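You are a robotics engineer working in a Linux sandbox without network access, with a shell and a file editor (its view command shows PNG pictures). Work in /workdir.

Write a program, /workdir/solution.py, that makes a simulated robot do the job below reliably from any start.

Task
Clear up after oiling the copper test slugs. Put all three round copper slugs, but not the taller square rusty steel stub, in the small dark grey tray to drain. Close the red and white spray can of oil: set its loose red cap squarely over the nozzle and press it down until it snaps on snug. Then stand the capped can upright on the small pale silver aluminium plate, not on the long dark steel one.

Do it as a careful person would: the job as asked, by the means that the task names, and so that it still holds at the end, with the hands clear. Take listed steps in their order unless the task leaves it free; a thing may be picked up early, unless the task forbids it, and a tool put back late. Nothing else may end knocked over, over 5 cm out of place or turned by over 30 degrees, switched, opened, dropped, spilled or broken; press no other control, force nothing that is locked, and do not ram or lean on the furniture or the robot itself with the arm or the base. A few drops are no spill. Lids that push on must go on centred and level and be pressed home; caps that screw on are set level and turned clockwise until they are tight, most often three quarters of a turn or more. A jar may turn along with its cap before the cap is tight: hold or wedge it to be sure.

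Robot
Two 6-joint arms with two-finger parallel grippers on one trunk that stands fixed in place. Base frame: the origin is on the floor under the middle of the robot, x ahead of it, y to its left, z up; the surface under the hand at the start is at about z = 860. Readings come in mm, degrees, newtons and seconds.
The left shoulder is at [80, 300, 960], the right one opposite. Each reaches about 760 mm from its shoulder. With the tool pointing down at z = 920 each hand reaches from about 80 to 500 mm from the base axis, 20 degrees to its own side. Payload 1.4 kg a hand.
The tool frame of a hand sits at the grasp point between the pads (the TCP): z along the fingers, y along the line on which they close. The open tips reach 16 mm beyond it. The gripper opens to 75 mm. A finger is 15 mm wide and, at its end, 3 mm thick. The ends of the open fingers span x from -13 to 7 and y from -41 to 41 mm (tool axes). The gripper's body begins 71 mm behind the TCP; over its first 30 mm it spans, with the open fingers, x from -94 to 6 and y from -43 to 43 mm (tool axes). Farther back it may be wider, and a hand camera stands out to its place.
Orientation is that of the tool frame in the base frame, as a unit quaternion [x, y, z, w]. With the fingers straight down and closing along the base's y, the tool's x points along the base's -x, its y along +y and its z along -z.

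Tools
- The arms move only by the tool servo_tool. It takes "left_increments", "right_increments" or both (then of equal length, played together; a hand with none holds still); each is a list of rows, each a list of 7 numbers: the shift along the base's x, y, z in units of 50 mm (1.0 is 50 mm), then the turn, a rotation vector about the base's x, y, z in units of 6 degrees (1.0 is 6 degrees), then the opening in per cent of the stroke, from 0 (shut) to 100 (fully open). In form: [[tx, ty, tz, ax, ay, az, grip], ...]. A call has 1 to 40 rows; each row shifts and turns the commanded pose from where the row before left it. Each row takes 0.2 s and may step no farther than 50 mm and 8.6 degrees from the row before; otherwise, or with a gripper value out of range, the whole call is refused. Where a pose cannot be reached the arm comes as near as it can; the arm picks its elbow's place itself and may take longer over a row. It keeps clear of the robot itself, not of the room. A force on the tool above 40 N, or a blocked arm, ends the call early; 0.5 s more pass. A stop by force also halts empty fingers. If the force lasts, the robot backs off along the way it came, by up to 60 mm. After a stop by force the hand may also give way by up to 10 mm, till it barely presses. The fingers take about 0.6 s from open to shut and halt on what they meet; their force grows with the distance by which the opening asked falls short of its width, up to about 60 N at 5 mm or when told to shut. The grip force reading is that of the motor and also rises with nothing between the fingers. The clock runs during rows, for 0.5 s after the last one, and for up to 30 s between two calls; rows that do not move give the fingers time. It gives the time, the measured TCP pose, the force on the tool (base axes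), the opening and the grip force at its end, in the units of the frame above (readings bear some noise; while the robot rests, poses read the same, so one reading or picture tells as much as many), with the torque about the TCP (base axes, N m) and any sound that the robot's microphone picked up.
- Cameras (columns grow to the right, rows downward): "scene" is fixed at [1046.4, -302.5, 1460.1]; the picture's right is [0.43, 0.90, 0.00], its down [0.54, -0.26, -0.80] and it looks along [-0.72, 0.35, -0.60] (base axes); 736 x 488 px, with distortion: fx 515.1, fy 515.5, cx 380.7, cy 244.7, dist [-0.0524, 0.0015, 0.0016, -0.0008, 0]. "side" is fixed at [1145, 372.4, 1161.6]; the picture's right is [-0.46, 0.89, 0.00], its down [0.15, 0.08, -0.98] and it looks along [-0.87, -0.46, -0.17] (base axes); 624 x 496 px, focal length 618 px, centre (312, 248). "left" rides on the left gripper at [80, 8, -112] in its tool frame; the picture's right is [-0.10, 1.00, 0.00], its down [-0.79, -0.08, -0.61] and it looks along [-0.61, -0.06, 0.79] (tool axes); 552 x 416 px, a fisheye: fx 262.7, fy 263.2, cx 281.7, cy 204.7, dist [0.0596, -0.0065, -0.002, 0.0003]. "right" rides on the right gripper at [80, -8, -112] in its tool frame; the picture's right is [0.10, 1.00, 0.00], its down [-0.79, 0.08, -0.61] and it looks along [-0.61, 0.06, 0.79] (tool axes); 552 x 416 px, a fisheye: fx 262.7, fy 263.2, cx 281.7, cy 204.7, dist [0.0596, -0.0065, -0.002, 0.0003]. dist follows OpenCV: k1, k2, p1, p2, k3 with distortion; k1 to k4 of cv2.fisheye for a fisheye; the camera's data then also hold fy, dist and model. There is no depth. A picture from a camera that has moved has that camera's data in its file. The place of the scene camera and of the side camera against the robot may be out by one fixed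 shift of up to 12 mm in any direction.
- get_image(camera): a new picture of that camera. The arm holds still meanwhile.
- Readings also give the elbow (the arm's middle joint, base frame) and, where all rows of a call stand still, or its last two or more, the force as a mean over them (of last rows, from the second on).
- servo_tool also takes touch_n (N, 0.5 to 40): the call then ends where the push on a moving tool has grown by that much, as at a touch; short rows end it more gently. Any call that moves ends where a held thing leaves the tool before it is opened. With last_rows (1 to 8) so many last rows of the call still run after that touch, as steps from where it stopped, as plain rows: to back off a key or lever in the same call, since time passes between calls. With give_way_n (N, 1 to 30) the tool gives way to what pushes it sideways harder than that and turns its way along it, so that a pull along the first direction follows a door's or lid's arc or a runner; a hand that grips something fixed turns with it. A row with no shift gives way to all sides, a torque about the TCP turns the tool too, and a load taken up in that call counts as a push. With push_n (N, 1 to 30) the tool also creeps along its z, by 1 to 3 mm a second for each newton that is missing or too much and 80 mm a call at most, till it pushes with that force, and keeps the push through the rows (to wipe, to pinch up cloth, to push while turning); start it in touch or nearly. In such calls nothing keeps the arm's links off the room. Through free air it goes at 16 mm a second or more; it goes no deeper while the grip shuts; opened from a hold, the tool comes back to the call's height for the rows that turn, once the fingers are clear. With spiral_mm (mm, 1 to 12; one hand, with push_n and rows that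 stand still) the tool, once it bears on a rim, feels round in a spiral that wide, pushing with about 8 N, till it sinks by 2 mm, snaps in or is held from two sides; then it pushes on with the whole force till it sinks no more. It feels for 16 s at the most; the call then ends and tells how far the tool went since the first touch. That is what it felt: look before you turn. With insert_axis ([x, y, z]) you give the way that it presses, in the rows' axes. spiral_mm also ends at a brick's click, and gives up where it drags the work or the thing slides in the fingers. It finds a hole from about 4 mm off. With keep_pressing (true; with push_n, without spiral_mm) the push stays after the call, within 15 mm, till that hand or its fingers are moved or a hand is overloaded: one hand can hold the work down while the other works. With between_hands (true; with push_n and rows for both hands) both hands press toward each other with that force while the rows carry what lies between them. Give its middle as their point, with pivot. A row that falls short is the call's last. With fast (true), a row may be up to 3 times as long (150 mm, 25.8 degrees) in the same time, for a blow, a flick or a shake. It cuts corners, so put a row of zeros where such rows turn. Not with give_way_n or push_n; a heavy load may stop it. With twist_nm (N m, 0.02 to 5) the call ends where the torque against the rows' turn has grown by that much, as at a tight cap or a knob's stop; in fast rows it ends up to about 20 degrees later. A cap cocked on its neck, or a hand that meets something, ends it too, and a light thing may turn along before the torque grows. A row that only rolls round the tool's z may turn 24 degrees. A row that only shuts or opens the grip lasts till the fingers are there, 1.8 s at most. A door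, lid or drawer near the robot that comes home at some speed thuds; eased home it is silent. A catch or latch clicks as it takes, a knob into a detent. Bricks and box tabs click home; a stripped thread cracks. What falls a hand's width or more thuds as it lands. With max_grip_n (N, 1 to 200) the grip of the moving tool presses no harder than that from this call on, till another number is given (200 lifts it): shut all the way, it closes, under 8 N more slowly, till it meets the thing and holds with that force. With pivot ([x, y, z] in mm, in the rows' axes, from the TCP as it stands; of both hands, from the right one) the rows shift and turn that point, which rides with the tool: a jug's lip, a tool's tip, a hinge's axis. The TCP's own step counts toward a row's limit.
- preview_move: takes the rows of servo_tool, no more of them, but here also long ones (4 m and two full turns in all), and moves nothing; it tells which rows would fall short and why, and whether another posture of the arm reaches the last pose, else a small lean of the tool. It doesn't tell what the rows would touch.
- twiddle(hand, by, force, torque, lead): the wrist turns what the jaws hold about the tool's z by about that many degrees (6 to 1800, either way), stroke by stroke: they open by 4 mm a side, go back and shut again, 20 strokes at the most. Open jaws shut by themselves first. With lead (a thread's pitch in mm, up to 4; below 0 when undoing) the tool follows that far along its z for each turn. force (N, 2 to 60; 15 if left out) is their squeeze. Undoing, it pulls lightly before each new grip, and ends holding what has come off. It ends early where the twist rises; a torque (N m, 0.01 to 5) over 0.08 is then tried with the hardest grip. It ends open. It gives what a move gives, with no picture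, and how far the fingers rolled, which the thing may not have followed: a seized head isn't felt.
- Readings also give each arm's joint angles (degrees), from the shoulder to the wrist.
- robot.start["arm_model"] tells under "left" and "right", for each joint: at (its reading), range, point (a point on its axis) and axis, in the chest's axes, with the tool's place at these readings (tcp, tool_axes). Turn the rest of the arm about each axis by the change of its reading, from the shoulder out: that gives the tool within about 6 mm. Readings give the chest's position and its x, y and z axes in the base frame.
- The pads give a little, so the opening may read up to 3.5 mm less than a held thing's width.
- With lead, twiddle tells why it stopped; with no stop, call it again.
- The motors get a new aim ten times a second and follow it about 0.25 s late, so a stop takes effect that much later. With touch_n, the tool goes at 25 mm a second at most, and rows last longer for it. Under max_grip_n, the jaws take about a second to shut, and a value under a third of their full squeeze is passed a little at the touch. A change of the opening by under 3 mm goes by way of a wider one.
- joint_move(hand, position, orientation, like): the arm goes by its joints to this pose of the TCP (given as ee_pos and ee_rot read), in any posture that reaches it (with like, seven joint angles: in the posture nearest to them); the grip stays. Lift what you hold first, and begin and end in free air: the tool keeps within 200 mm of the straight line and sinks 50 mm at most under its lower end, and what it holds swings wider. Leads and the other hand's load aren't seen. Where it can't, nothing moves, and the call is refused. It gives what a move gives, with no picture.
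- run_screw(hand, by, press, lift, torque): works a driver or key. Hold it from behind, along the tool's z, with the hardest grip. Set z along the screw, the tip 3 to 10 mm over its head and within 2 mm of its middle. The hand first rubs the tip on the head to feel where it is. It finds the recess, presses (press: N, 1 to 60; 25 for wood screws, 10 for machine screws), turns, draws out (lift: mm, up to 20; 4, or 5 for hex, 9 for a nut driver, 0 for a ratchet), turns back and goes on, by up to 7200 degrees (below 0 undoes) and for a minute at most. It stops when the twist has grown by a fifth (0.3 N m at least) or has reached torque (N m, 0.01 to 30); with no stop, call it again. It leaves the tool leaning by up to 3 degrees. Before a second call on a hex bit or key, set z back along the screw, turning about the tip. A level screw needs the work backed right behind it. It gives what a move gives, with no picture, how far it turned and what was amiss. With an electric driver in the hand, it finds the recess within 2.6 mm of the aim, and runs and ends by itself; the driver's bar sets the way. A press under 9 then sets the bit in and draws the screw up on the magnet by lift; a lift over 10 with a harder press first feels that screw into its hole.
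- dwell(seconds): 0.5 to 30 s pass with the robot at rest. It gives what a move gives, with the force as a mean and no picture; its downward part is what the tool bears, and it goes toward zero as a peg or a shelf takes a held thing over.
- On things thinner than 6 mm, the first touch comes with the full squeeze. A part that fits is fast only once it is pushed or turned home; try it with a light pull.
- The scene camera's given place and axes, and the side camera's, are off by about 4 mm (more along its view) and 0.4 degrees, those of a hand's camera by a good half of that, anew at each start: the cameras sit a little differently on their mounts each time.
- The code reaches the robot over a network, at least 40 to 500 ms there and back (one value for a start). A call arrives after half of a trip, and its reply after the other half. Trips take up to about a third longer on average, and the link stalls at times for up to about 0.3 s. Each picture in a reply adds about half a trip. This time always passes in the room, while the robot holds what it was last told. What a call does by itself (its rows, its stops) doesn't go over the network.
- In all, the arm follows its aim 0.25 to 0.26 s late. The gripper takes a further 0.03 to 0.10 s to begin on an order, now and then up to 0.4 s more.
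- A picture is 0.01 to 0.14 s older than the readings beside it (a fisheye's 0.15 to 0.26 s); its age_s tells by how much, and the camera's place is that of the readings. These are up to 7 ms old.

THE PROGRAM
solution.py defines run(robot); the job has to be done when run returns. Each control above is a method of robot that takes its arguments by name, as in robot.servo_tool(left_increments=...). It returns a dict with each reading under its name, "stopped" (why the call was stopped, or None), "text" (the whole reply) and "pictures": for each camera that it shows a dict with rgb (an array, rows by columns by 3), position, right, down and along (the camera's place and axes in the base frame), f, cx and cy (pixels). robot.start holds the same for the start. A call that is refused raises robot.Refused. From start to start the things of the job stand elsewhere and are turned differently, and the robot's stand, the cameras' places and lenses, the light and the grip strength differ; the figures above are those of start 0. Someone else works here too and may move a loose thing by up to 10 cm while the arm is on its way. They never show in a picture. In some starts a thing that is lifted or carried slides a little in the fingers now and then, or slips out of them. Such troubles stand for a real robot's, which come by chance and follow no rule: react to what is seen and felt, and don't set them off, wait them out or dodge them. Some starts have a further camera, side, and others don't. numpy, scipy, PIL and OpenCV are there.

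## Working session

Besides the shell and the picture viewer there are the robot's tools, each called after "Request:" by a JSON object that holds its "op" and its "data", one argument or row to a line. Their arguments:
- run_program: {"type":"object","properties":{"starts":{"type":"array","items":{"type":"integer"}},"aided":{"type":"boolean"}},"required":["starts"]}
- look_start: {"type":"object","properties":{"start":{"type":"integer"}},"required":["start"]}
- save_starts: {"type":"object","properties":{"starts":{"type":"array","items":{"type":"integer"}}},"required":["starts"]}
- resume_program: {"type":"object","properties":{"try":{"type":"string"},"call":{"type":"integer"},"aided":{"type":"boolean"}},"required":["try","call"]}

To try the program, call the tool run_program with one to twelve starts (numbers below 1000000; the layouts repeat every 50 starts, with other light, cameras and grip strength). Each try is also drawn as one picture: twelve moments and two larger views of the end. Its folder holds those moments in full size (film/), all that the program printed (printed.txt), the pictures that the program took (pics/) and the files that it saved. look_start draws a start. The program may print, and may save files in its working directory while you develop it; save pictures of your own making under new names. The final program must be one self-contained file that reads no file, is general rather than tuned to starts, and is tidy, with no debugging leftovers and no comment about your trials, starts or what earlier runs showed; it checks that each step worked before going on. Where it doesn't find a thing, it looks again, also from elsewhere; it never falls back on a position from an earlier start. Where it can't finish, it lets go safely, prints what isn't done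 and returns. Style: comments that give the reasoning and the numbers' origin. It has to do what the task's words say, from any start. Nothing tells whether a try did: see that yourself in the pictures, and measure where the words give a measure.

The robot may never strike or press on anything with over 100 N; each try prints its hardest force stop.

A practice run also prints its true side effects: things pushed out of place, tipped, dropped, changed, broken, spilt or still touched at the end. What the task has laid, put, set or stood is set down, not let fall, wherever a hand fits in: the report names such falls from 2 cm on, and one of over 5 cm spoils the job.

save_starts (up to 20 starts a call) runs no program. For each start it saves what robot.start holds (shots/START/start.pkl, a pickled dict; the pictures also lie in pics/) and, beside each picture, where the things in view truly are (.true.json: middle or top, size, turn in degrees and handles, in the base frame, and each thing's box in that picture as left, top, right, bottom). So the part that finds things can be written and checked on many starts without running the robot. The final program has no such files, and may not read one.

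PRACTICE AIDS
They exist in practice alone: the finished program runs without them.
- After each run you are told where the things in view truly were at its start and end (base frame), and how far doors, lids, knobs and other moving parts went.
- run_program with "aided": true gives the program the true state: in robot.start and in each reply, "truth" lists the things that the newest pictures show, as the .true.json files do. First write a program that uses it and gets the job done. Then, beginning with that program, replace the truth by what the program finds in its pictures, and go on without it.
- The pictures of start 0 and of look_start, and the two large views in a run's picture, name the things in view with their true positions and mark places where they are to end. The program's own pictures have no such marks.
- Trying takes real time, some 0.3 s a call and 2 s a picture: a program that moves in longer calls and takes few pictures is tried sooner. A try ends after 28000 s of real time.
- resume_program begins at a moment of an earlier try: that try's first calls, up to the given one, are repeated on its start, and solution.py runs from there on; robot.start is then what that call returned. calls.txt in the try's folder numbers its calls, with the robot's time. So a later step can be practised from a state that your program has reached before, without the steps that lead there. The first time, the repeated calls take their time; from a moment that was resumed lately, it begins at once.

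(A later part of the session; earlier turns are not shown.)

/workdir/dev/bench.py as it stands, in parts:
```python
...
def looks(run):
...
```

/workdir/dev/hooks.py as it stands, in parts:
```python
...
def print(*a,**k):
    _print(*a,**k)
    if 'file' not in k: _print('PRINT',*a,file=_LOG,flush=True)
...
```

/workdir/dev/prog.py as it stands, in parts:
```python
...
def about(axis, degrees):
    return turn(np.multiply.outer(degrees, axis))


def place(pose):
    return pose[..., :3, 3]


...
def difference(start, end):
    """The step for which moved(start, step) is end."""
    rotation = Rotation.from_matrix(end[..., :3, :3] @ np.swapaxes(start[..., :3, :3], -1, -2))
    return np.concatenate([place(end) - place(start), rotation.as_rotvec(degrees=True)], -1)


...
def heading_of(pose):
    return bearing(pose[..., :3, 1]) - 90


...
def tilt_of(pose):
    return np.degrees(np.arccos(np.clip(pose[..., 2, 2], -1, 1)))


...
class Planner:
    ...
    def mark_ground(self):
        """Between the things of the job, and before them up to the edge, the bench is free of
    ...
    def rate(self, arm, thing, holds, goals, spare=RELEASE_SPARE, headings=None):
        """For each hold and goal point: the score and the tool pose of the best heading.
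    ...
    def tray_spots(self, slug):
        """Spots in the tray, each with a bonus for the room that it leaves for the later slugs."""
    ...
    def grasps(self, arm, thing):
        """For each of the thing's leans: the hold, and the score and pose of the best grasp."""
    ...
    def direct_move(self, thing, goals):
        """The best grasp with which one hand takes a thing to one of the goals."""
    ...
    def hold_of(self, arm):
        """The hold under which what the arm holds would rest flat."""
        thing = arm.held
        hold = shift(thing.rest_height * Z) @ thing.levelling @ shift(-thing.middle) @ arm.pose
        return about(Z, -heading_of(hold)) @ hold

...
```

Request:
{"op": "run_program", "data": {
  "starts": [32,38,54,89,66,80,61,67],
  "aided": true
}}

```text
start 32: the program ran to its end; ended at 374 s after 248 calls; force stops 0; side effects: none; picture: runs/018_start32/film.png
truly, at the start (base frame, mm): tall copper slug middle [488.0, 191.0, 889.0], turned -13.0 degrees; offcut tray middle [613.0, 80.0, 877.0], turned -74.0 degrees; medium copper slug middle [435.0, 131.0, 877.0], turned -96.0 degrees; short copper slug middle [497.0, -12.0, 875.0], turned -164.0 degrees; lid middle [490.0, 269.0, 883.0], turned -90.0 degrees; penetrating oil can middle [475.0, -113.0, 941.0], turned -32.0 degrees; aluminium coupon middle [620.0, -91.0, 862.0], turned 0.0 degrees; tool chest key middle [399.0, -240.0, 765.0], turned to 0.0 degrees (shut 0.0, open 90.0); rusty steel stub middle [596.0, 267.0, 916.0], turned -80.0 degrees; top tool chest drawer middle [574.0, -240.0, 691.0], slid to 0.0 (shut 0.0, open 380.0); second tool chest drawer middle [574.0, -240.0, 616.0], slid to 0.0 (shut 0.0, open 380.0); third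 tool chest drawer middle [565.0, -240.0, 518.0], slid to 0.0 (shut 0.0, open 380.0); right-hand leather work glove middle [781.0, 148.0, 872.0]
truly, at the end (base frame, mm): tall copper slug middle [614.0, 24.0, 893.0], turned -5.0 degrees; offcut tray middle [613.0, 80.0, 877.0], turned -74.0 degrees; medium copper slug middle [592.0, 99.0, 881.0], turned -65.0 degrees; short copper slug middle [618.0, 67.0, 879.0], turned 179.0 degrees; lid middle [618.0, -90.0, 1017.0], turned -126.0 degrees; penetrating oil can middle [618.0, -90.0, 945.0], turned -23.0 degrees; aluminium coupon middle [620.0, -91.0, 862.0], turned 0.0 degrees; rusty steel stub middle [596.0, 267.0, 916.0], turned -80.0 degrees; tool chest key middle [399.0, -240.0, 765.0], turned to 0.0 degrees (shut 0.0, open 90.0)
truly, parts that move: tool chest key turns from 0 (shut) to 90 (open) degrees: 0 at the start, 0 to 0 on the way, 0 at the end; top tool chest drawer slides from 0 (shut) to 380 (open) mm: 0 at the start, 0 to 0 on the way, 0 at the end; second tool chest drawer slides from 0 (shut) to 380 (open) mm: 0 at the start, 0 to 0 on the way, 0 at the end; third tool chest drawer slides from 0 (shut) to 380 (open) mm: 0 at the start, 0 to 0 on the way, 0 at the end; G-clamp pad slides from 0 (shut) to 70 (open) mm: 50 at the start, 50 to 50 on the way, 50 at the end
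All done.

start 38: the program ran to its end; ended at 359 s after 251 calls; force stops 0; side effects: none; picture: runs/018_start38/film.png
truly, at the start (base frame, mm): tall copper slug middle [413.0, 132.0, 889.0], turned -125.0 degrees; offcut tray middle [551.0, -16.0, 877.0], turned 175.0 degrees; medium copper slug middle [395.0, -11.0, 877.0], turned -70.0 degrees; short copper slug middle [491.0, 119.0, 875.0], turned 158.0 degrees; lid middle [440.0, 257.0, 883.0], turned -90.0 degrees; penetrating oil can middle [458.0, -177.0, 941.0], turned -84.0 degrees; aluminium coupon middle [573.0, -156.0, 862.0], turned -91.0 degrees; tool chest key middle [349.0, -240.0, 765.0], turned to 0.0 degrees (shut 0.0, open 90.0); top tool chest drawer middle [524.0, -240.0, 691.0], slid to 0.0 (shut 0.0, open 380.0); rusty steel stub middle [546.0, 255.0, 916.0], turned -80.0 degrees; second tool chest drawer middle [524.0, -240.0, 616.0], slid to 0.0 (shut 0.0, open 380.0); third tool chest drawer middle [515.0, -240.0, 518.0], slid to 0.0 (shut 0.0, open 380.0); steel plate middle [811.0, -250.0, 861.0], turned -27.0 degrees; sanding drum middle [773.0, -82.0, 895.0], turned -8.0 degrees
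truly, at the end (base frame, mm): tall copper slug middle [587.0, -37.0, 893.0], turned -178.0 degrees; offcut tray middle [551.0, -16.0, 877.0], turned 175.0 degrees; medium copper slug middle [524.0, -20.0, 881.0], turned -79.0 degrees; short copper slug middle [559.0, -11.0, 879.0], turned 116.0 degrees; lid middle [571.0, -158.0, 1017.0], turned -142.0 degrees; penetrating oil can middle [571.0, -158.0, 945.0], turned -86.0 degrees; aluminium coupon middle [573.0, -156.0, 862.0], turned -91.0 degrees; rusty steel stub middle [546.0, 255.0, 916.0], turned -80.0 degrees; tool chest key middle [349.0, -240.0, 765.0], turned to 0.0 degrees (shut 0.0, open 90.0)
truly, parts that move: tool chest key turns from 0 (shut) to 90 (open) degrees: 0 at the start, 0 to 0 on the way, 0 at the end; top tool chest drawer slides from 0 (shut) to 380 (open) mm: 0 at the start, 0 to 0 on the way, 0 at the end; second tool chest drawer slides from 0 (shut) to 380 (open) mm: 0 at the start, 0 to 0 on the way, 0 at the end; third tool chest drawer slides from 0 (shut) to 380 (open) mm: 0 at the start, 0 to 0 on the way, 0 at the end; G-clamp pad slides from 0 (shut) to 70 (open) mm: 50 at the start, 50 to 50 on the way, 50 at the end
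Planning anew: the second small slug has been moved.
Planning anew: the second small slug has been moved.
All done.

start 54: the program crashed; ended at 181 s after 73 calls; force stops 0; side effects: none; picture: runs/018_start54/film.png
truly, at the start (base frame, mm): tall copper slug middle [584.0, 35.0, 889.0], turned 132.0 degrees; offcut tray middle [710.0, -70.0, 877.0], turned 72.0 degrees; medium copper slug middle [533.0, 13.0, 877.0], turned 175.0 degrees; short copper slug middle [645.0, 82.0, 875.0], turned -25.0 degrees; lid middle [590.0, 193.0, 883.0], turned -90.0 degrees; penetrating oil can middle [563.0, -120.0, 941.0], turned 87.0 degrees; aluminium coupon middle [656.0, -248.0, 862.0], turned 107.0 degrees; tool chest key middle [499.0, -340.0, 765.0], turned to 0.0 degrees (shut 0.0, open 90.0); rusty steel stub middle [696.0, 191.0, 916.0], turned -80.0 degrees; top tool chest drawer middle [674.0, -340.0, 691.0], slid to 0.0 (shut 0.0, open 380.0); second tool chest drawer middle [674.0, -340.0, 616.0], slid to 0.0 (shut 0.0, open 380.0)
truly, at the end (base frame, mm): tall copper slug middle [713.0, -127.0, 893.0], turned 133.0 degrees; offcut tray middle [710.0, -70.0, 877.0], turned 72.0 degrees; medium copper slug middle [533.0, 13.0, 877.0], turned 175.0 degrees; short copper slug middle [645.0, 82.0, 875.0], turned -25.0 degrees; lid middle [590.0, 193.0, 883.0], turned -90.0 degrees; penetrating oil can middle [563.0, -120.0, 941.0], turned 87.0 degrees; aluminium coupon middle [656.0, -248.0, 862.0], turned 107.0 degrees; tool chest key middle [499.0, -340.0, 765.0], turned to 0.0 degrees (shut 0.0, open 90.0)
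truly, parts that move: tool chest key turns from 0 (shut) to 90 (open) degrees: 0 at the start, 0 to 0 on the way, 0 at the end; top tool chest drawer slides from 0 (shut) to 380 (open) mm: 0 at the start, 0 to 0 on the way, 0 at the end; second tool chest drawer slides from 0 (shut) to 380 (open) mm: 0 at the start, 0 to 0 on the way, 0 at the end; third tool chest drawer slides from 0 (shut) to 380 (open) mm: 0 at the start, 0 to 0 on the way, 0 at the end; G-clamp pad slides from 0 (shut) to 70 (open) mm: 50 at the start, 50 to 50 on the way, 50 at the end
Setback: no hand has a clear way to move the first small slug.
Traceback (most recent call last):
  File "solution.py", line 1721, in run
    try: _run(spy)
         ~~~~^^^^^
  File "solution.py", line 1656, in run
    stage()
    ~~~~~^^
  File "solution.py", line 1629, in work
    if not (move and move.arm.held):
                     ^^^^^^^^^^^^^
AttributeError: 'NoneType' object has no attribute 'held'

start 89: the program ran to its end; ended at 255 s after 214 calls; force stops 0; side effects: none; picture: runs/018_start89/film.png
truly, at the start (base frame, mm): tall copper slug middle [442.0, -48.0, 889.0], turned -49.0 degrees; offcut tray middle [602.0, -73.0, 877.0], turned -2.0 degrees; medium copper slug middle [525.0, -202.0, 877.0], turned 16.0 degrees; short copper slug middle [454.0, -174.0, 875.0], turned 173.0 degrees; lid middle [490.0, 117.0, 883.0], turned -90.0 degrees; penetrating oil can middle [481.0, -276.0, 941.0], turned -168.0 degrees; aluminium coupon middle [647.0, -218.0, 862.0], turned 0.0 degrees; tool chest key middle [399.0, -290.0, 765.0], turned to 0.0 degrees (shut 0.0, open 90.0); rusty steel stub middle [596.0, 115.0, 916.0], turned -80.0 degrees; top tool chest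 drawer middle [574.0, -290.0, 691.0], slid to 0.0 (shut 0.0, open 380.0); second tool chest drawer middle [574.0, -290.0, 616.0], slid to 0.0 (shut 0.0, open 380.0); right-hand leather work glove middle [781.0, 98.0, 872.0]
truly, at the end (base frame, mm): tall copper slug middle [448.0, -4.0, 877.0], turned -3.0 degrees; offcut tray middle [602.0, -73.0, 877.0], turned -2.0 degrees; medium copper slug middle [525.0, -205.0, 877.0], turned 16.0 degrees; short copper slug middle [581.0, -68.0, 879.0], turned 179.0 degrees; lid middle [490.0, 117.0, 883.0], turned -90.0 degrees; penetrating oil can middle [481.0, -276.0, 941.0], turned -168.0 degrees; aluminium coupon middle [647.0, -218.0, 862.0], turned 0.0 degrees; tool chest key middle [399.0, -290.0, 765.0], turned to 0.0 degrees (shut 0.0, open 90.0); rusty steel stub middle [596.0, 115.0, 916.0], turned -80.0 degrees
truly, parts that move: tool chest key turns from 0 (shut) to 90 (open) degrees: 0 at the start, 0 to 0 on the way, 0 at the end; top tool chest drawer slides from 0 (shut) to 380 (open) mm: 0 at the start, 0 to 0 on the way, 0 at the end; second tool chest drawer slides from 0 (shut) to 380 (open) mm: 0 at the start, 0 to 0 on the way, 0 at the end; third tool chest drawer slides from 0 (shut) to 380 (open) mm: 0 at the start, 0 to 0 on the way, 0 at the end
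Setback: stopped in row 7 (right hand): the held thing left the tool; the commanded pose is now the measured one.
The tall slug has slipped out of the right hand.
Setback: the first small slug can't be put in its place with this hold.
Setback: the first small slug can't be put in its place with this hold.
Setback: the first small slug can't be put in its place with this hold.
Setback: the first small slug can't be put in its place with this hold.
Setback: the first small slug can't be put in its place with this hold.
Setback: the first small slug can't be put in its place with this hold.
Setback: the first small slug can't be put in its place with this hold.
Setback: the first small slug can't be put in its place with this hold.
Setback: the first small slug can't be put in its place with this hold.
Setback: the first small slug can't be put in its place with this hold.
Setback: the first small slug can't be put in its place with this hold.
Setback: the first small slug can't be put in its place with this hold.
Setback: the first small slug can't be put in its place with this hold.
Setback: the first small slug can't be put in its place with this hold.
Setback: the first small slug can't be put in its place with this hold.
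Setback: the first small slug can't be put in its place with this hold.
Setback: the first small slug can't be put in its place with this hold.
Setback: the first small slug can't be put in its place with this hold.
Setback: the first small slug can't be put in its place with this hold.
Setback: the first small slug can't be put in its place with this hold.
Setback: the first small slug can't be put in its place with this hold.
Setback: the first small slug can't be put in its place with this hold.
Setback: the first small slug can't be put in its place with this hold.
Setback: the first small slug can't be put in its place with this hold.
Setback: the first small slug can't be put in its place with this hold.
Setback: the first small slug can't be put in its place with this hold.
Setback: the first small slug can't be put in its place with this hold.
Setback: the first small slug can't be put in its place with this hold.
Not done: 2 of the slugs not in the tray; the cap not on the can; the can not on the aluminium plate.

start 66: the program ran to its end; ended at 452 s after 257 calls; force stops 0; side effects: none; picture: runs/018_start66/film.png
truly, at the start (base frame, mm): tall copper slug middle [553.0, 117.0, 889.0], turned -3.0 degrees; offcut tray middle [700.0, 36.0, 877.0], turned -90.0 degrees; medium copper slug middle [611.0, 140.0, 877.0], turned -80.0 degrees; short copper slug middle [607.0, 91.0, 875.0], turned 23.0 degrees; lid middle [590.0, 266.0, 883.0], turned -90.0 degrees; penetrating oil can middle [543.0, -99.0, 941.0], turned 10.0 degrees; aluminium coupon middle [656.0, -182.0, 862.0], turned 108.0 degrees; tool chest key middle [499.0, -140.0, 765.0], turned to 0.0 degrees (shut 0.0, open 90.0); rusty steel stub middle [696.0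, 264.0, 916.0], turned -80.0 degrees; top tool chest drawer middle [674.0, -140.0, 691.0], slid to 0.0 (shut 0.0, open 380.0); second tool chest drawer middle [674.0, -140.0, 616.0], slid to 0.0 (shut 0.0, open 380.0)
truly, at the end (base frame, mm): tall copper slug middle [718.0, 82.0, 893.0], turned 41.0 degrees; offcut tray middle [700.0, 36.0, 877.0], turned -90.0 degrees; medium copper slug middle [676.0, 26.0, 881.0], turned -99.0 degrees; short copper slug middle [679.0, 78.0, 879.0], turned -6.0 degrees; lid middle [654.0, -186.0, 1017.0], turned -136.0 degrees; penetrating oil can middle [654.0, -186.0, 945.0], turned -1.0 degrees; aluminium coupon middle [656.0, -182.0, 862.0], turned 108.0 degrees; tool chest key middle [499.0, -140.0, 765.0], turned to 0.0 degrees (shut 0.0, open 90.0); rusty steel stub middle [696.0, 264.0, 916.0], turned -80.0 degrees
truly, parts that move: tool chest key turns from 0 (shut) to 90 (open) degrees: 0 at the start, 0 to 0 on the way, 0 at the end; top tool chest drawer slides from 0 (shut) to 380 (open) mm: 0 at the start, 0 to 0 on the way, 0 at the end; second tool chest drawer slides from 0 (shut) to 380 (open) mm: 0 at the start, 0 to 0 on the way, 0 at the end; third tool chest drawer slides from 0 (shut) to 380 (open) mm: 0 at the start, 0 to 0 on the way, 0 at the end; G-clamp pad slides from 0 (shut) to 70 (open) mm: 50 at the start, 50 to 50 on the way, 50 at the end
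Planning anew: the tall slug has been moved.
All done.

start 80: the program ran to its end; ended at 411 s after 266 calls; force stops 0; side effects: none; picture: runs/018_start80/film.png
truly, at the start (base frame, mm): tall copper slug middle [490.0, 76.0, 889.0], turned 41.0 degrees; offcut tray middle [671.0, -77.0, 877.0], turned -5.0 degrees; medium copper slug middle [544.0, -22.0, 877.0], turned 156.0 degrees; short copper slug middle [553.0, 64.0, 875.0], turned -156.0 degrees; lid middle [540.0, 188.0, 883.0], turned -90.0 degrees; penetrating oil can middle [513.0, -149.0, 941.0], turned 105.0 degrees; aluminium coupon middle [653.0, -245.0, 862.0], turned 141.0 degrees; tool chest key middle [449.0, -240.0, 765.0], turned to 0.0 degrees (shut 0.0, open 90.0); rusty steel stub middle [646.0, 186.0, 916.0], turned -80.0 degrees; top tool chest drawer middle [624.0, -240.0, 691.0], slid to 0.0 (shut 0.0, open 380.0); second tool chest drawer middle [624.0, -240.0, 616.0], slid to 0.0 (shut 0.0, open 380.0); third tool chest drawer middle [615.0, -240.0, 518.0], slid to 0.0 (shut 0.0, open 380.0)
truly, at the end (base frame, mm): tall copper slug middle [691.0, -107.0, 893.0], turned 15.0 degrees; offcut tray middle [671.0, -77.0, 877.0], turned -5.0 degrees; medium copper slug middle [627.0, -60.0, 881.0], turned 137.0 degrees; short copper slug middle [670.0, -64.0, 879.0], turned 149.0 degrees; lid middle [652.0, -247.0, 1017.0], turned -134.0 degrees; penetrating oil can middle [652.0, -247.0, 945.0], turned 87.0 degrees; aluminium coupon middle [653.0, -245.0, 862.0], turned 141.0 degrees; tool chest key middle [449.0, -240.0, 765.0], turned to 0.0 degrees (shut 0.0, open 90.0); rusty steel stub middle [646.0, 186.0, 916.0], turned -80.0 degrees
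truly, parts that move: tool chest key turns from 0 (shut) to 90 (open) degrees: 0 at the start, 0 to 0 on the way, 0 at the end; top tool chest drawer slides from 0 (shut) to 380 (open) mm: 0 at the start, 0 to 0 on the way, 0 at the end; second tool chest drawer slides from 0 (shut) to 380 (open) mm: 0 at the start, 0 to 0 on the way, 0 at the end; third tool chest drawer slides from 0 (shut) to 380 (open) mm: 0 at the start, 0 to 0 on the way, 0 at the end; G-clamp pad slides from 0 (shut) to 70 (open) mm: 50 at the start, 50 to 50 on the way, 50 at the end
All done.

start 61: the program ran to its end; ended at 397 s after 242 calls; force stops 0; side effects: none; picture: runs/018_start61/film.png
truly, at the start (base frame, mm): tall copper slug middle [655.0, 134.0, 889.0], turned 163.0 degrees; offcut tray middle [687.0, -42.0, 877.0], turned 113.0 degrees; medium copper slug middle [536.0, 102.0, 877.0], turned -173.0 degrees; short copper slug middle [542.0, 24.0, 875.0], turned 127.0 degrees; lid middle [540.0, 228.0, 883.0], turned -90.0 degrees; penetrating oil can middle [522.0, -166.0, 941.0], turned -52.0 degrees; aluminium coupon middle [686.0, -225.0, 862.0], turned 72.0 degrees; tool chest key middle [449.0, -190.0, 765.0], turned to 0.0 degrees (shut 0.0, open 90.0); rusty steel stub middle [646.0, 226.0, 916.0], turned -80.0 degrees; top tool chest drawer middle [624.0, -190.0, 691.0], slid to 0.0 (shut 0.0, open 380.0); second tool chest drawer middle [624.0, -190.0, 616.0], slid to 0.0 (shut 0.0, open 380.0); third tool chest drawer middle [615.0, -190.0, 518.0], slid to 0.0 (shut 0.0, open 380.0); right-hand leather work glove middle [831.0, 198.0, 872.0]
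truly, at the end (base frame, mm): tall copper slug middle [677.0, 11.0, 893.0], turned 166.0 degrees; offcut tray middle [687.0, -42.0, 877.0], turned 113.0 degrees; medium copper slug middle [664.0, -23.0, 881.0], turned 171.0 degrees; short copper slug middle [684.0, -88.0, 879.0], turned 95.0 degrees; lid middle [684.0, -229.0, 1017.0], turned -140.0 degrees; penetrating oil can middle [684.0, -229.0, 945.0], turned -63.0 degrees; aluminium coupon middle [686.0, -225.0, 862.0], turned 72.0 degrees; rusty steel stub middle [646.0, 226.0, 916.0], turned -80.0 degrees; tool chest key middle [449.0, -190.0, 765.0], turned to 0.0 degrees (shut 0.0, open 90.0)
truly, parts that move: tool chest key turns from 0 (shut) to 90 (open) degrees: 0 at the start, 0 to 0 on the way, 0 at the end; top tool chest drawer slides from 0 (shut) to 380 (open) mm: 0 at the start, 0 to 0 on the way, 0 at the end; second tool chest drawer slides from 0 (shut) to 380 (open) mm: 0 at the start, 0 to 0 on the way, 0 at the end; third tool chest drawer slides from 0 (shut) to 380 (open) mm: 0 at the start, 0 to 0 on the way, 0 at the end; G-clamp pad slides from 0 (shut) to 70 (open) mm: 50 at the start, 50 to 50 on the way, 50 at the end; G-clamp screw turns from 0 (shut) to 12600 (open) degrees: 9000 at the start, 9000 to 9000 on the way, 9000 at the end
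Planning anew: the tall slug has been moved.
All done.

start 67: the program ran to its end; ended at 284 s after 190 calls; force stops 0; side effects: copper slug on the floor; picture: runs/018_start67/film.png
truly, at the start (base frame, mm): tall copper slug middle [531.0, 101.0, 889.0], turned -172.0 degrees; offcut tray middle [600.0, -42.0, 877.0], turned -90.0 degrees; medium copper slug middle [429.0, 90.0, 877.0], turned -22.0 degrees; short copper slug middle [493.0, 30.0, 875.0], turned -173.0 degrees; lid middle [490.0, 188.0, 883.0], turned -90.0 degrees; penetrating oil can middle [481.0, -46.0, 941.0], turned 2.0 degrees; aluminium coupon middle [580.0, -259.0, 862.0], turned -136.0 degrees; tool chest key middle [399.0, -240.0, 765.0], turned to 0.0 degrees (shut 0.0, open 90.0); rusty steel stub middle [596.0, 185.0, 916.0], turned -80.0 degrees; top tool chest drawer middle [574.0, -240.0, 691.0], slid to 0.0 (shut 0.0, open 380.0); second tool chest drawer middle [574.0, -240.0, 616.0], slid to 0.0 (shut 0.0, open 380.0); third tool chest drawer middle [565.0, -240.0, 518.0], slid to 0.0 (shut 0.0, open 380.0); right-hand leather work glove middle [781.0, 148.0, 872.0]; sanding drum middle [823.0, -151.0, 895.0], turned -8.0 degrees
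truly, at the end (base frame, mm): tall copper slug middle [592.0, 8.0, 893.0], turned 148.0 degrees; offcut tray middle [600.0, -41.0, 877.0], turned -90.0 degrees; medium copper slug middle [610.0, -54.0, 881.0], turned -14.0 degrees; lid middle [490.0, 188.0, 883.0], turned -90.0 degrees; penetrating oil can middle [481.0, -46.0, 941.0], turned 2.0 degrees; aluminium coupon middle [580.0, -259.0, 862.0], turned -136.0 degrees; rusty steel stub middle [596.0, 185.0, 916.0], turned -80.0 degrees; tool chest key middle [399.0, -240.0, 765.0], turned to 0.0 degrees (shut 0.0, open 90.0)
truly, parts that move: tool chest key turns from 0 (shut) to 90 (open) degrees: 0 at the start, 0 to 0 on the way, 0 at the end; top tool chest drawer slides from 0 (shut) to 380 (open) mm: 0 at the start, 0 to 0 on the way, 0 at the end; second tool chest drawer slides from 0 (shut) to 380 (open) mm: 0 at the start, 0 to 0 on the way, 0 at the end; third tool chest drawer slides from 0 (shut) to 380 (open) mm: 0 at the start, 0 to 0 on the way, 0 at the end
Setback: the tall slug has slipped.
The tall slug has slipped out of the left hand.
Setback: stopped in row 9 (right hand): the held thing left the tool; the commanded pose is now the measured one.
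The second small slug has slipped out of the right hand.
Not found: second small slug.
Not done: 1 of the slugs not in the tray; the cap not on the can; the can not on the aluminium plate.
```

```bash
cd /workdir/dev; cat /tmp/sv.txt; python s.py 018 420 | grep -E 'start(54|89|67|32)'; for r in 89 67; do grep -n -B3 -A4 'left the tool' ../runs/018_start$r/log.txt | cut -c1-200 | head -32; done
```

```text
018_start32 L2<fir l45 s31>; L8<sec l45 s28>; L15<tal r52 s24>; L20 tal*:0.67[1,3,-1]>>12; L22<cap~ l30 s9>; L26 pla:0.55[5,-8,0]; L28<cap r38 s20>; L33 cap*:0.79[-2,-2,2]>>11; !! c195 snap None push -12.0 opening 65.1; L38<can l70 s29>; L41 can?:0.24; L48 ALL DONE. | grasp dz 3.2 5.3 2.9 2.9 5.4 4.2
018_start54 L2<tal~ r52 s-63>; L7 tal*:0.82[-2,-4,0]>>10; L8<tal r60 s-49>; next_move NONE 9.3s; L14 SETBACK: NO HAND HAS A CLEAR WAY TO MOVE THE FIRST SMALL SLUG.; Traceback (most recent call last):;   File "solution.py", line 1721, in run;   File "solution.py", line 1656, in run;   File "solution.py", line 1629, in work; AttributeError: 'NoneType' object has no attribute 'held' | grasp dz 7.7 5.9
018_start67 L2<tal l52 s21>; L5 SETBACK: THE TALL SLUG HAS SLIPPED.; !! c29 None stopped in row 2 (left hand): the held thing left the tool; the commanded pose is now the measured one push 4.6 openin; L5 THE TALL SLUG HAS SLIPPED OUT OF THE LEFT HAND.; L6 tal:0.82>>23; L7<tal l52 s21>; L13<fir r50 s10>; L19<sec~ l50 s4>; L26<sec r30 s15>; !! c159 None stopped in row 9 (right hand): the held thing left the tool; the commanded pos | grasp dz 7.2 4.6 6.2 8.4 5.5
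018_start89 L2<sec r38 s31>; L9<tal r38 s24>; !! c68 None stopped in row 7 (right hand): the held thing left the tool; the commanded pose is now the measured one push 4.6 openi; L14 SETBACK: STOPPED IN ROW 7 (RIGHT HAND): THE HELD THING LEFT THE TOOL; THE COMMANDED POSE I; L14 THE TALL SLUG HAS SLIPPED OUT OF THE RIGHT HAND.; L15 tal:0.77>>131; L16<fir l55 s7>; L20 SETBACK: THE FIRST SMALL SLUG CAN'T BE PUT IN ITS PLACE WITH THI | grasp dz 4.9 4.5 -4. 8.3 8.4 8.6 8.7 8.8 8.7 8.8 8.9 8.9 9. 9.1 9.2 9.2 9.3 9.3 9.4 9.4 9.4 9.5 9.5 9.5 9.5 9.6 9.6 9.6 9.6 9.6 9.6
31-set_opening right 0 -> 33.1 force 59 0.0s
32-  L14 c67 t104 can:0.68[-2,-1,0] cap:0.77 tal*:0.72 fir:0.80 sec:0.73 tra:0.54 stu:0.50 pla:0.77 0.4s
33-      at [435.  -42.7 923.6] lag [-2.1 -1.5 -2.8 -0.6  1.1  0.2] err [-11.5  10.6   8.7  -0.2  -3.7   1.1] held [10.8  0.5 14. ] tilt 1.5
34:  !! c68 None stopped in row 7 (right hand): the held thing left the tool; the commanded pose is now the measured one push 4.6 opening 0.1
35:PRINT Setback: stopped in row 7 (right hand): the held thing left the tool; the commanded pose is now the measured one.
36-PRINT The tall slug has slipped out of the right hand.
37-  L15 c75 t113 can:0.71 cap:0.83 tal:0.77>>131 fir:0.82 sec:0.78 tra:0.54 stu:0.56 pla:0.75 2.1s
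38-  L16 c75 t113 can:0.72 cap:0.83 tal:0.77 fir:0.82 sec:0.79 tra:0.54 stu:0.57 pla:0.75 0.9s
39-next_move first small slug left score 7 lean 55 head -47 relay  3.6s
10-      at [536.4 105.  910.7] lag [-0.8 -0.4  7.2 -0.1 -0.4 -0.1] err [ 5.1  4.6  2.1  0.7 -1.2 -1.6] 
11-set_opening left 0 -> 33.2 force 53 0.0s
12-PRINT Setback: the tall slug has slipped.
13:  !! c29 None stopped in row 2 (left hand): the held thing left the tool; the commanded pose is now the measured one push 4.6 opening 0.0
14-PRINT The tall slug has slipped out of the left hand.
15-  L6 c35 t69 can:0.61 cap:0.83 tal:0.82>>23 fir:0.76 sec:0.70 tra:0.55 stu:0.63 pla:0.65[0,-4,0] 1.9s
16-  L7 c35 t69 can:0.61 cap:0.83 tal:0.82 fir:0.76 sec:0.70 tra:0.55 stu:0.63 pla:0.65[0,-4,0] 0.9s
17-next_move tall slug left score 21 lean 52 head -22 relay  3.4s
--
77-set_opening right 0 -> 28.2 force 53 0.0s
78-  L31 c158 t241 can:0.72 cap:0.82 tal:0.81 fir:0.67 sec*:0.65[-2,-1,2] tra:0.59 stu:0.67[1,2,0] pla:0.69[0,-4,0] 0.5s
79-      at [ 493.9 -183.   908. ] lag [-1.8 -0.1  2.8 -0.5  0.5 -0.2] err [ 3.7 -3.1 -6.2 -4.3  0.6  2.9] held [5.8 0.1 8.5] tilt 0.7
80:  !! c159 None stopped in row 9 (right hand): the held thing left the tool; the commanded pose is now the measured one push 1.9 opening 0.0
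81:PRINT Setback: stopped in row 9 (right hand): the held thing left the tool; the commanded pose is now the measured one.
82-  !! c160 thud, thud, thud, thud None push 0.0 opening 0.0
83-PRINT The second small slug has slipped out of the right hand.
84-  L32 c166 t251 can:0.60 cap:0.84 tal:0.71 fir:0.65 sec?:0.01[-33,-52,-1] tra:0.62 stu:0.63 pla:0.65[0,-3,0] 1.7s
85-  L33 c166 t251 can:0.60 cap:0.84[-1,2,0] tal:0.71 fir:0.65 sec?:0.01[-33,-52,-1] tra:0.62 stu:0.63[1,3,0] pla:0.65[0,-3,0] 1.6s
```

View /workdir/runs/018_start67/film.png

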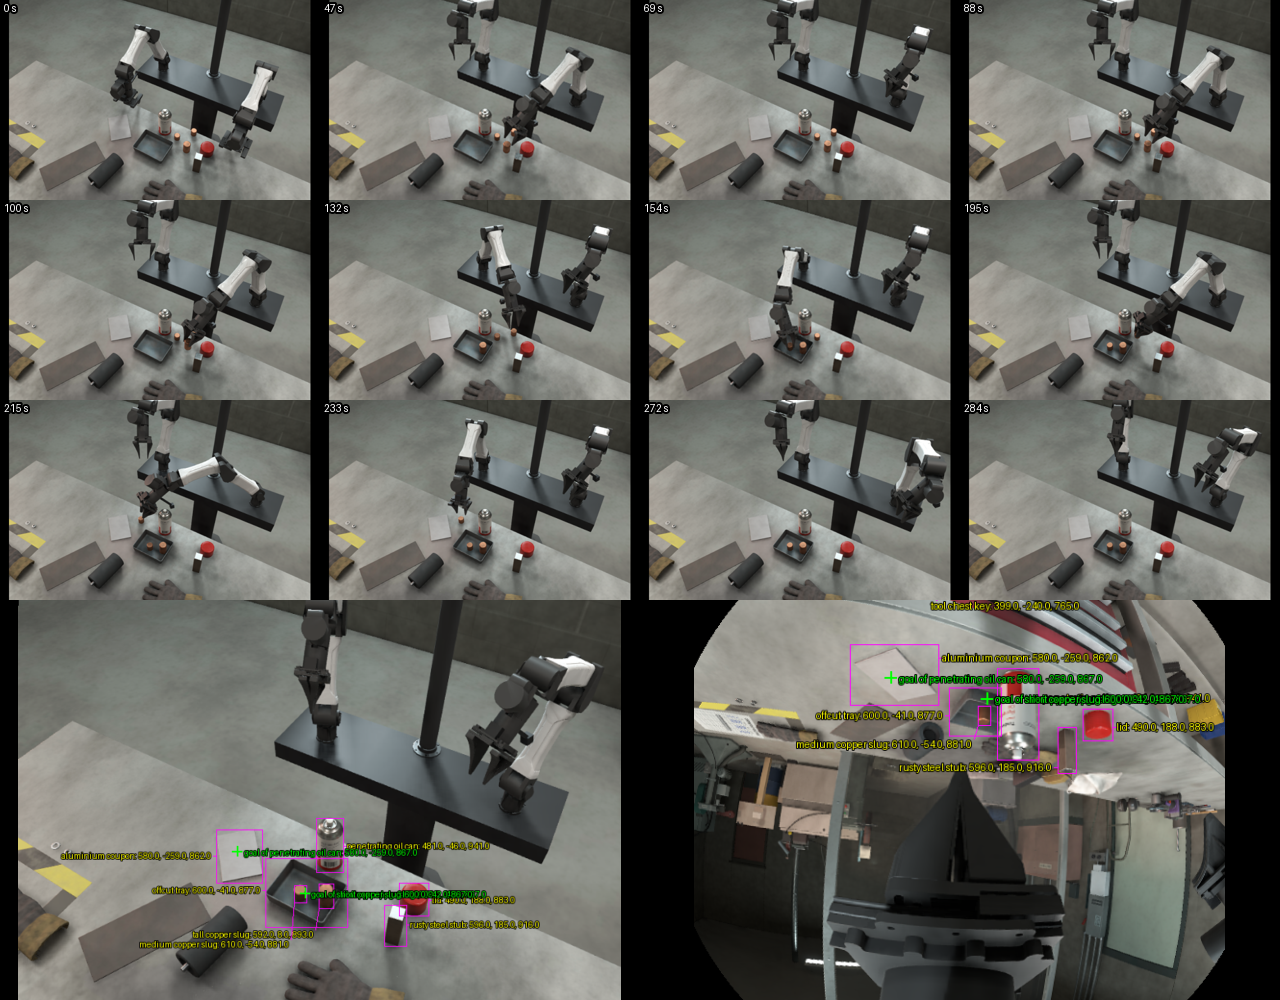

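```bash
cd /workdir/dev; export OMP_NUM_THREADS=1 OPENBLAS_NUM_THREADS=1; sed -n '39,62p' ../runs/018_start89/log.txt | cut -c1-220; cat > t_89.py <<'EOF'
from bench import *
for k,sc,views in looks('018_start89'):
    for a in sc.arms: a.aim=a.reading
    sc.edge=412; pl=Planner(sc); pl.mark_ground(); t=sc.slugs[1]; a=sc.arms[0]
    if k in (16,23):
        for s in sc.slugs[:2]:
            g=pl.tray_spots(s); m=pl.direct_move(s,g); print(k,s.name,place(s.pose),tilt_of(s.pose),m.score,m.arm and (m.arm.name,180-tilt_of(m.grasp),heading_of(m.grasp)))
        g=pl.tray_spots(t); holds,picks,gr=pl.grasps(a,t); print(picks.T, pl.rate(a,t,holds,g)[0].max(1),difference(a.reading,a.pose))
    if k==20:
        a.held=t; g=pl.tray_spots(t); h=pl.hold_of(a); print('hold',place(h),180-tilt_of(h),difference(a.reading,a.pose))
        for tilt in (-3,0,3,6): print(tilt,pl.rate(a,t,about(Y,[-tilt])@h,g)[0].max())
    if k>=23: break
EOF
python t_89.py
```

```text
next_move first small slug left score 7 lean 55 head -47 relay  3.6s
set_opening left 43 -> 42.9 force 0 0.0s
  L17 c79 t127 can:0.63[-2,-2,0] cap:0.75 tal:0.65 fir:0.68 sec:0.76 tra:0.68 stu:0.63 pla:0.69 0.5s
      at [ 517.9 -157.2  917.3] lag [ 1.7  1.7  8.4 -0.6 -0.4  0.2] err [  3.6  24.9 -34.8   7.    4.6   2.6] 
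  L18 c85 t132 can:0.62[-2,-2,0] cap:0.77 tal:0.65 fir:0.78 sec:0.78 tra:0.72 stu:0.64 pla:0.77 0.5s
      at [ 510.6 -184.7  938.6] lag [-0.1 -0.6 15.3 -0.4 -0.7 -0.3] err [  5.3  24.4 -37.1   7.    4.4   1.7] 
  L19 c91 t138 can:0.49[-2,-2,0] cap:0.78 tal:0.66 fir:0.47 sec:0.75 tra:0.56 stu:0.65 pla:0.75 0.5s
      at [ 519.5 -194.9  874.6] lag [-0.6  0.  -4.   0.4  0.4 -0.4] err [  4.1  26.9 -39.1   6.7   4.2   1.7] 
set_opening left 0 -> 28.2 force 59 0.0s
  L20 c96 t143 can:0.63[-2,-2,0] cap:0.78 tal:0.65 fir*:0.65[-3,3,-1]>>6 sec:0.72 tra:0.65 stu:0.66 pla:0.71[0,-3,0] 0.6s
      at [ 518.  -194.5  911. ] lag [ 0.2 -0.1  8.3 -0.2 -0.1 -0.1] err [  2.1  27.1 -40.3   6.8   4.3   1.8] held [ 0.2 -0.3 -2.4] tilt 13.3
PRINT Setback: the first small slug can't be put in its place with this hold.
set_opening left 0 -> 28.2 force 59 0.0s
  L21 c99 t146 can:0.62[-3,-2,0] cap:0.78 tal:0.65 fir*:0.59[-4,2,-1] sec:0.71 tra:0.65 stu:0.65 pla:0.70[0,-2,0] 0.4s
      at [ 517.4 -194.3  911.2] lag [ 0.2 -0.1  8.4 -0.2 -0.1 -0.1] err [  1.5  27.3 -40.2   6.8   4.2   2. ] held [-0.2 -0.3 -1.9] tilt 13.9
PRINT Setback: the first small slug can't be put in its place with this hold.
set_opening left 0 -> 28.2 force 59 0.0s
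  L22 c103 t149 can:0.57[-3,-3,0] cap:0.78 tal:0.66 fir*:0.59[-4,2,0] sec:0.71 tra:0.64 stu:0.66 pla:0.71 0.4s
      at [ 517.  -194.3  911.4] lag [ 0.2 -0.2  8.6 -0.2 -0.1 -0.1] err [  1.1  27.4 -40.2   6.9   4.2   2.1] held [-0.4 -0.3 -1.6] tilt 14.2
PRINT Setback: the first small slug can't be put in its place with this hold.
set_opening left 0 -> 28.2 force 59 0.0s
  L23 c107 t153 can:0.55[-3,-3,0] cap:0.78 tal:0.66 fir*:0.62[-4,2,0] sec:0.70 tra:0.65 stu:0.65 pla:0.71 0.4s
      at [ 516.8 -194.4  911.6] lag [ 0.2 -0.2  8.7 -0.2 -0.1 -0.1] err [  0.9  27.3 -40.1   6.8   4.2   2.1] held [-0.5 -0.3 -1.6] tilt 14.2
PRINT Setback: the first small slug can't be put in its place with this hold.
16 tall slug [440.4  -25.73 877.  ] 89.99999999999999 -42.76363310606451 ('right', np.float64(45.0), np.float64(86.92269805233994))
16 first small slug [ 520.57 -196.83  860.  ] 3.4150945850063763e-06 7.329989880285793 ('left', np.float64(54.999999999999986), np.float64(-47.16857951453907))
[[-1000.   -1000.   -1000.   -1000.   -1000.       2.79]] [-1000.       1.7  -1000.       0.3      8.43     6.79] [-15.02   9.35  -8.74   1.67   6.36   1.53]
hold [ 2.25  0.26 15.3 ] 68.71392642377825 [  2.11  27.11 -40.27   6.82   4.28   1.79]
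-3 -1000.0
0 -1000.0
3 -1000.0
6 -1000.0
23 tall slug [440.56 -25.5  877.  ] 89.99999999999999 -42.88123256721414 ('right', np.float64(45.0), np.float64(86.58873462950666))
23 first small slug [ 513.15 -190.98  897.37] 14.197107464916458 14.093580787049339 ('right', np.float64(54.999999999999986), np.float64(-31.890471413743477))
[[-1000. -1000. -1000. -1000. -1000. -1000.]] [-1000.      -2.47 -1000.       0.3     -0.49     6.79] [  0.92  27.31 -40.1    6.84   4.18   2.09]
```

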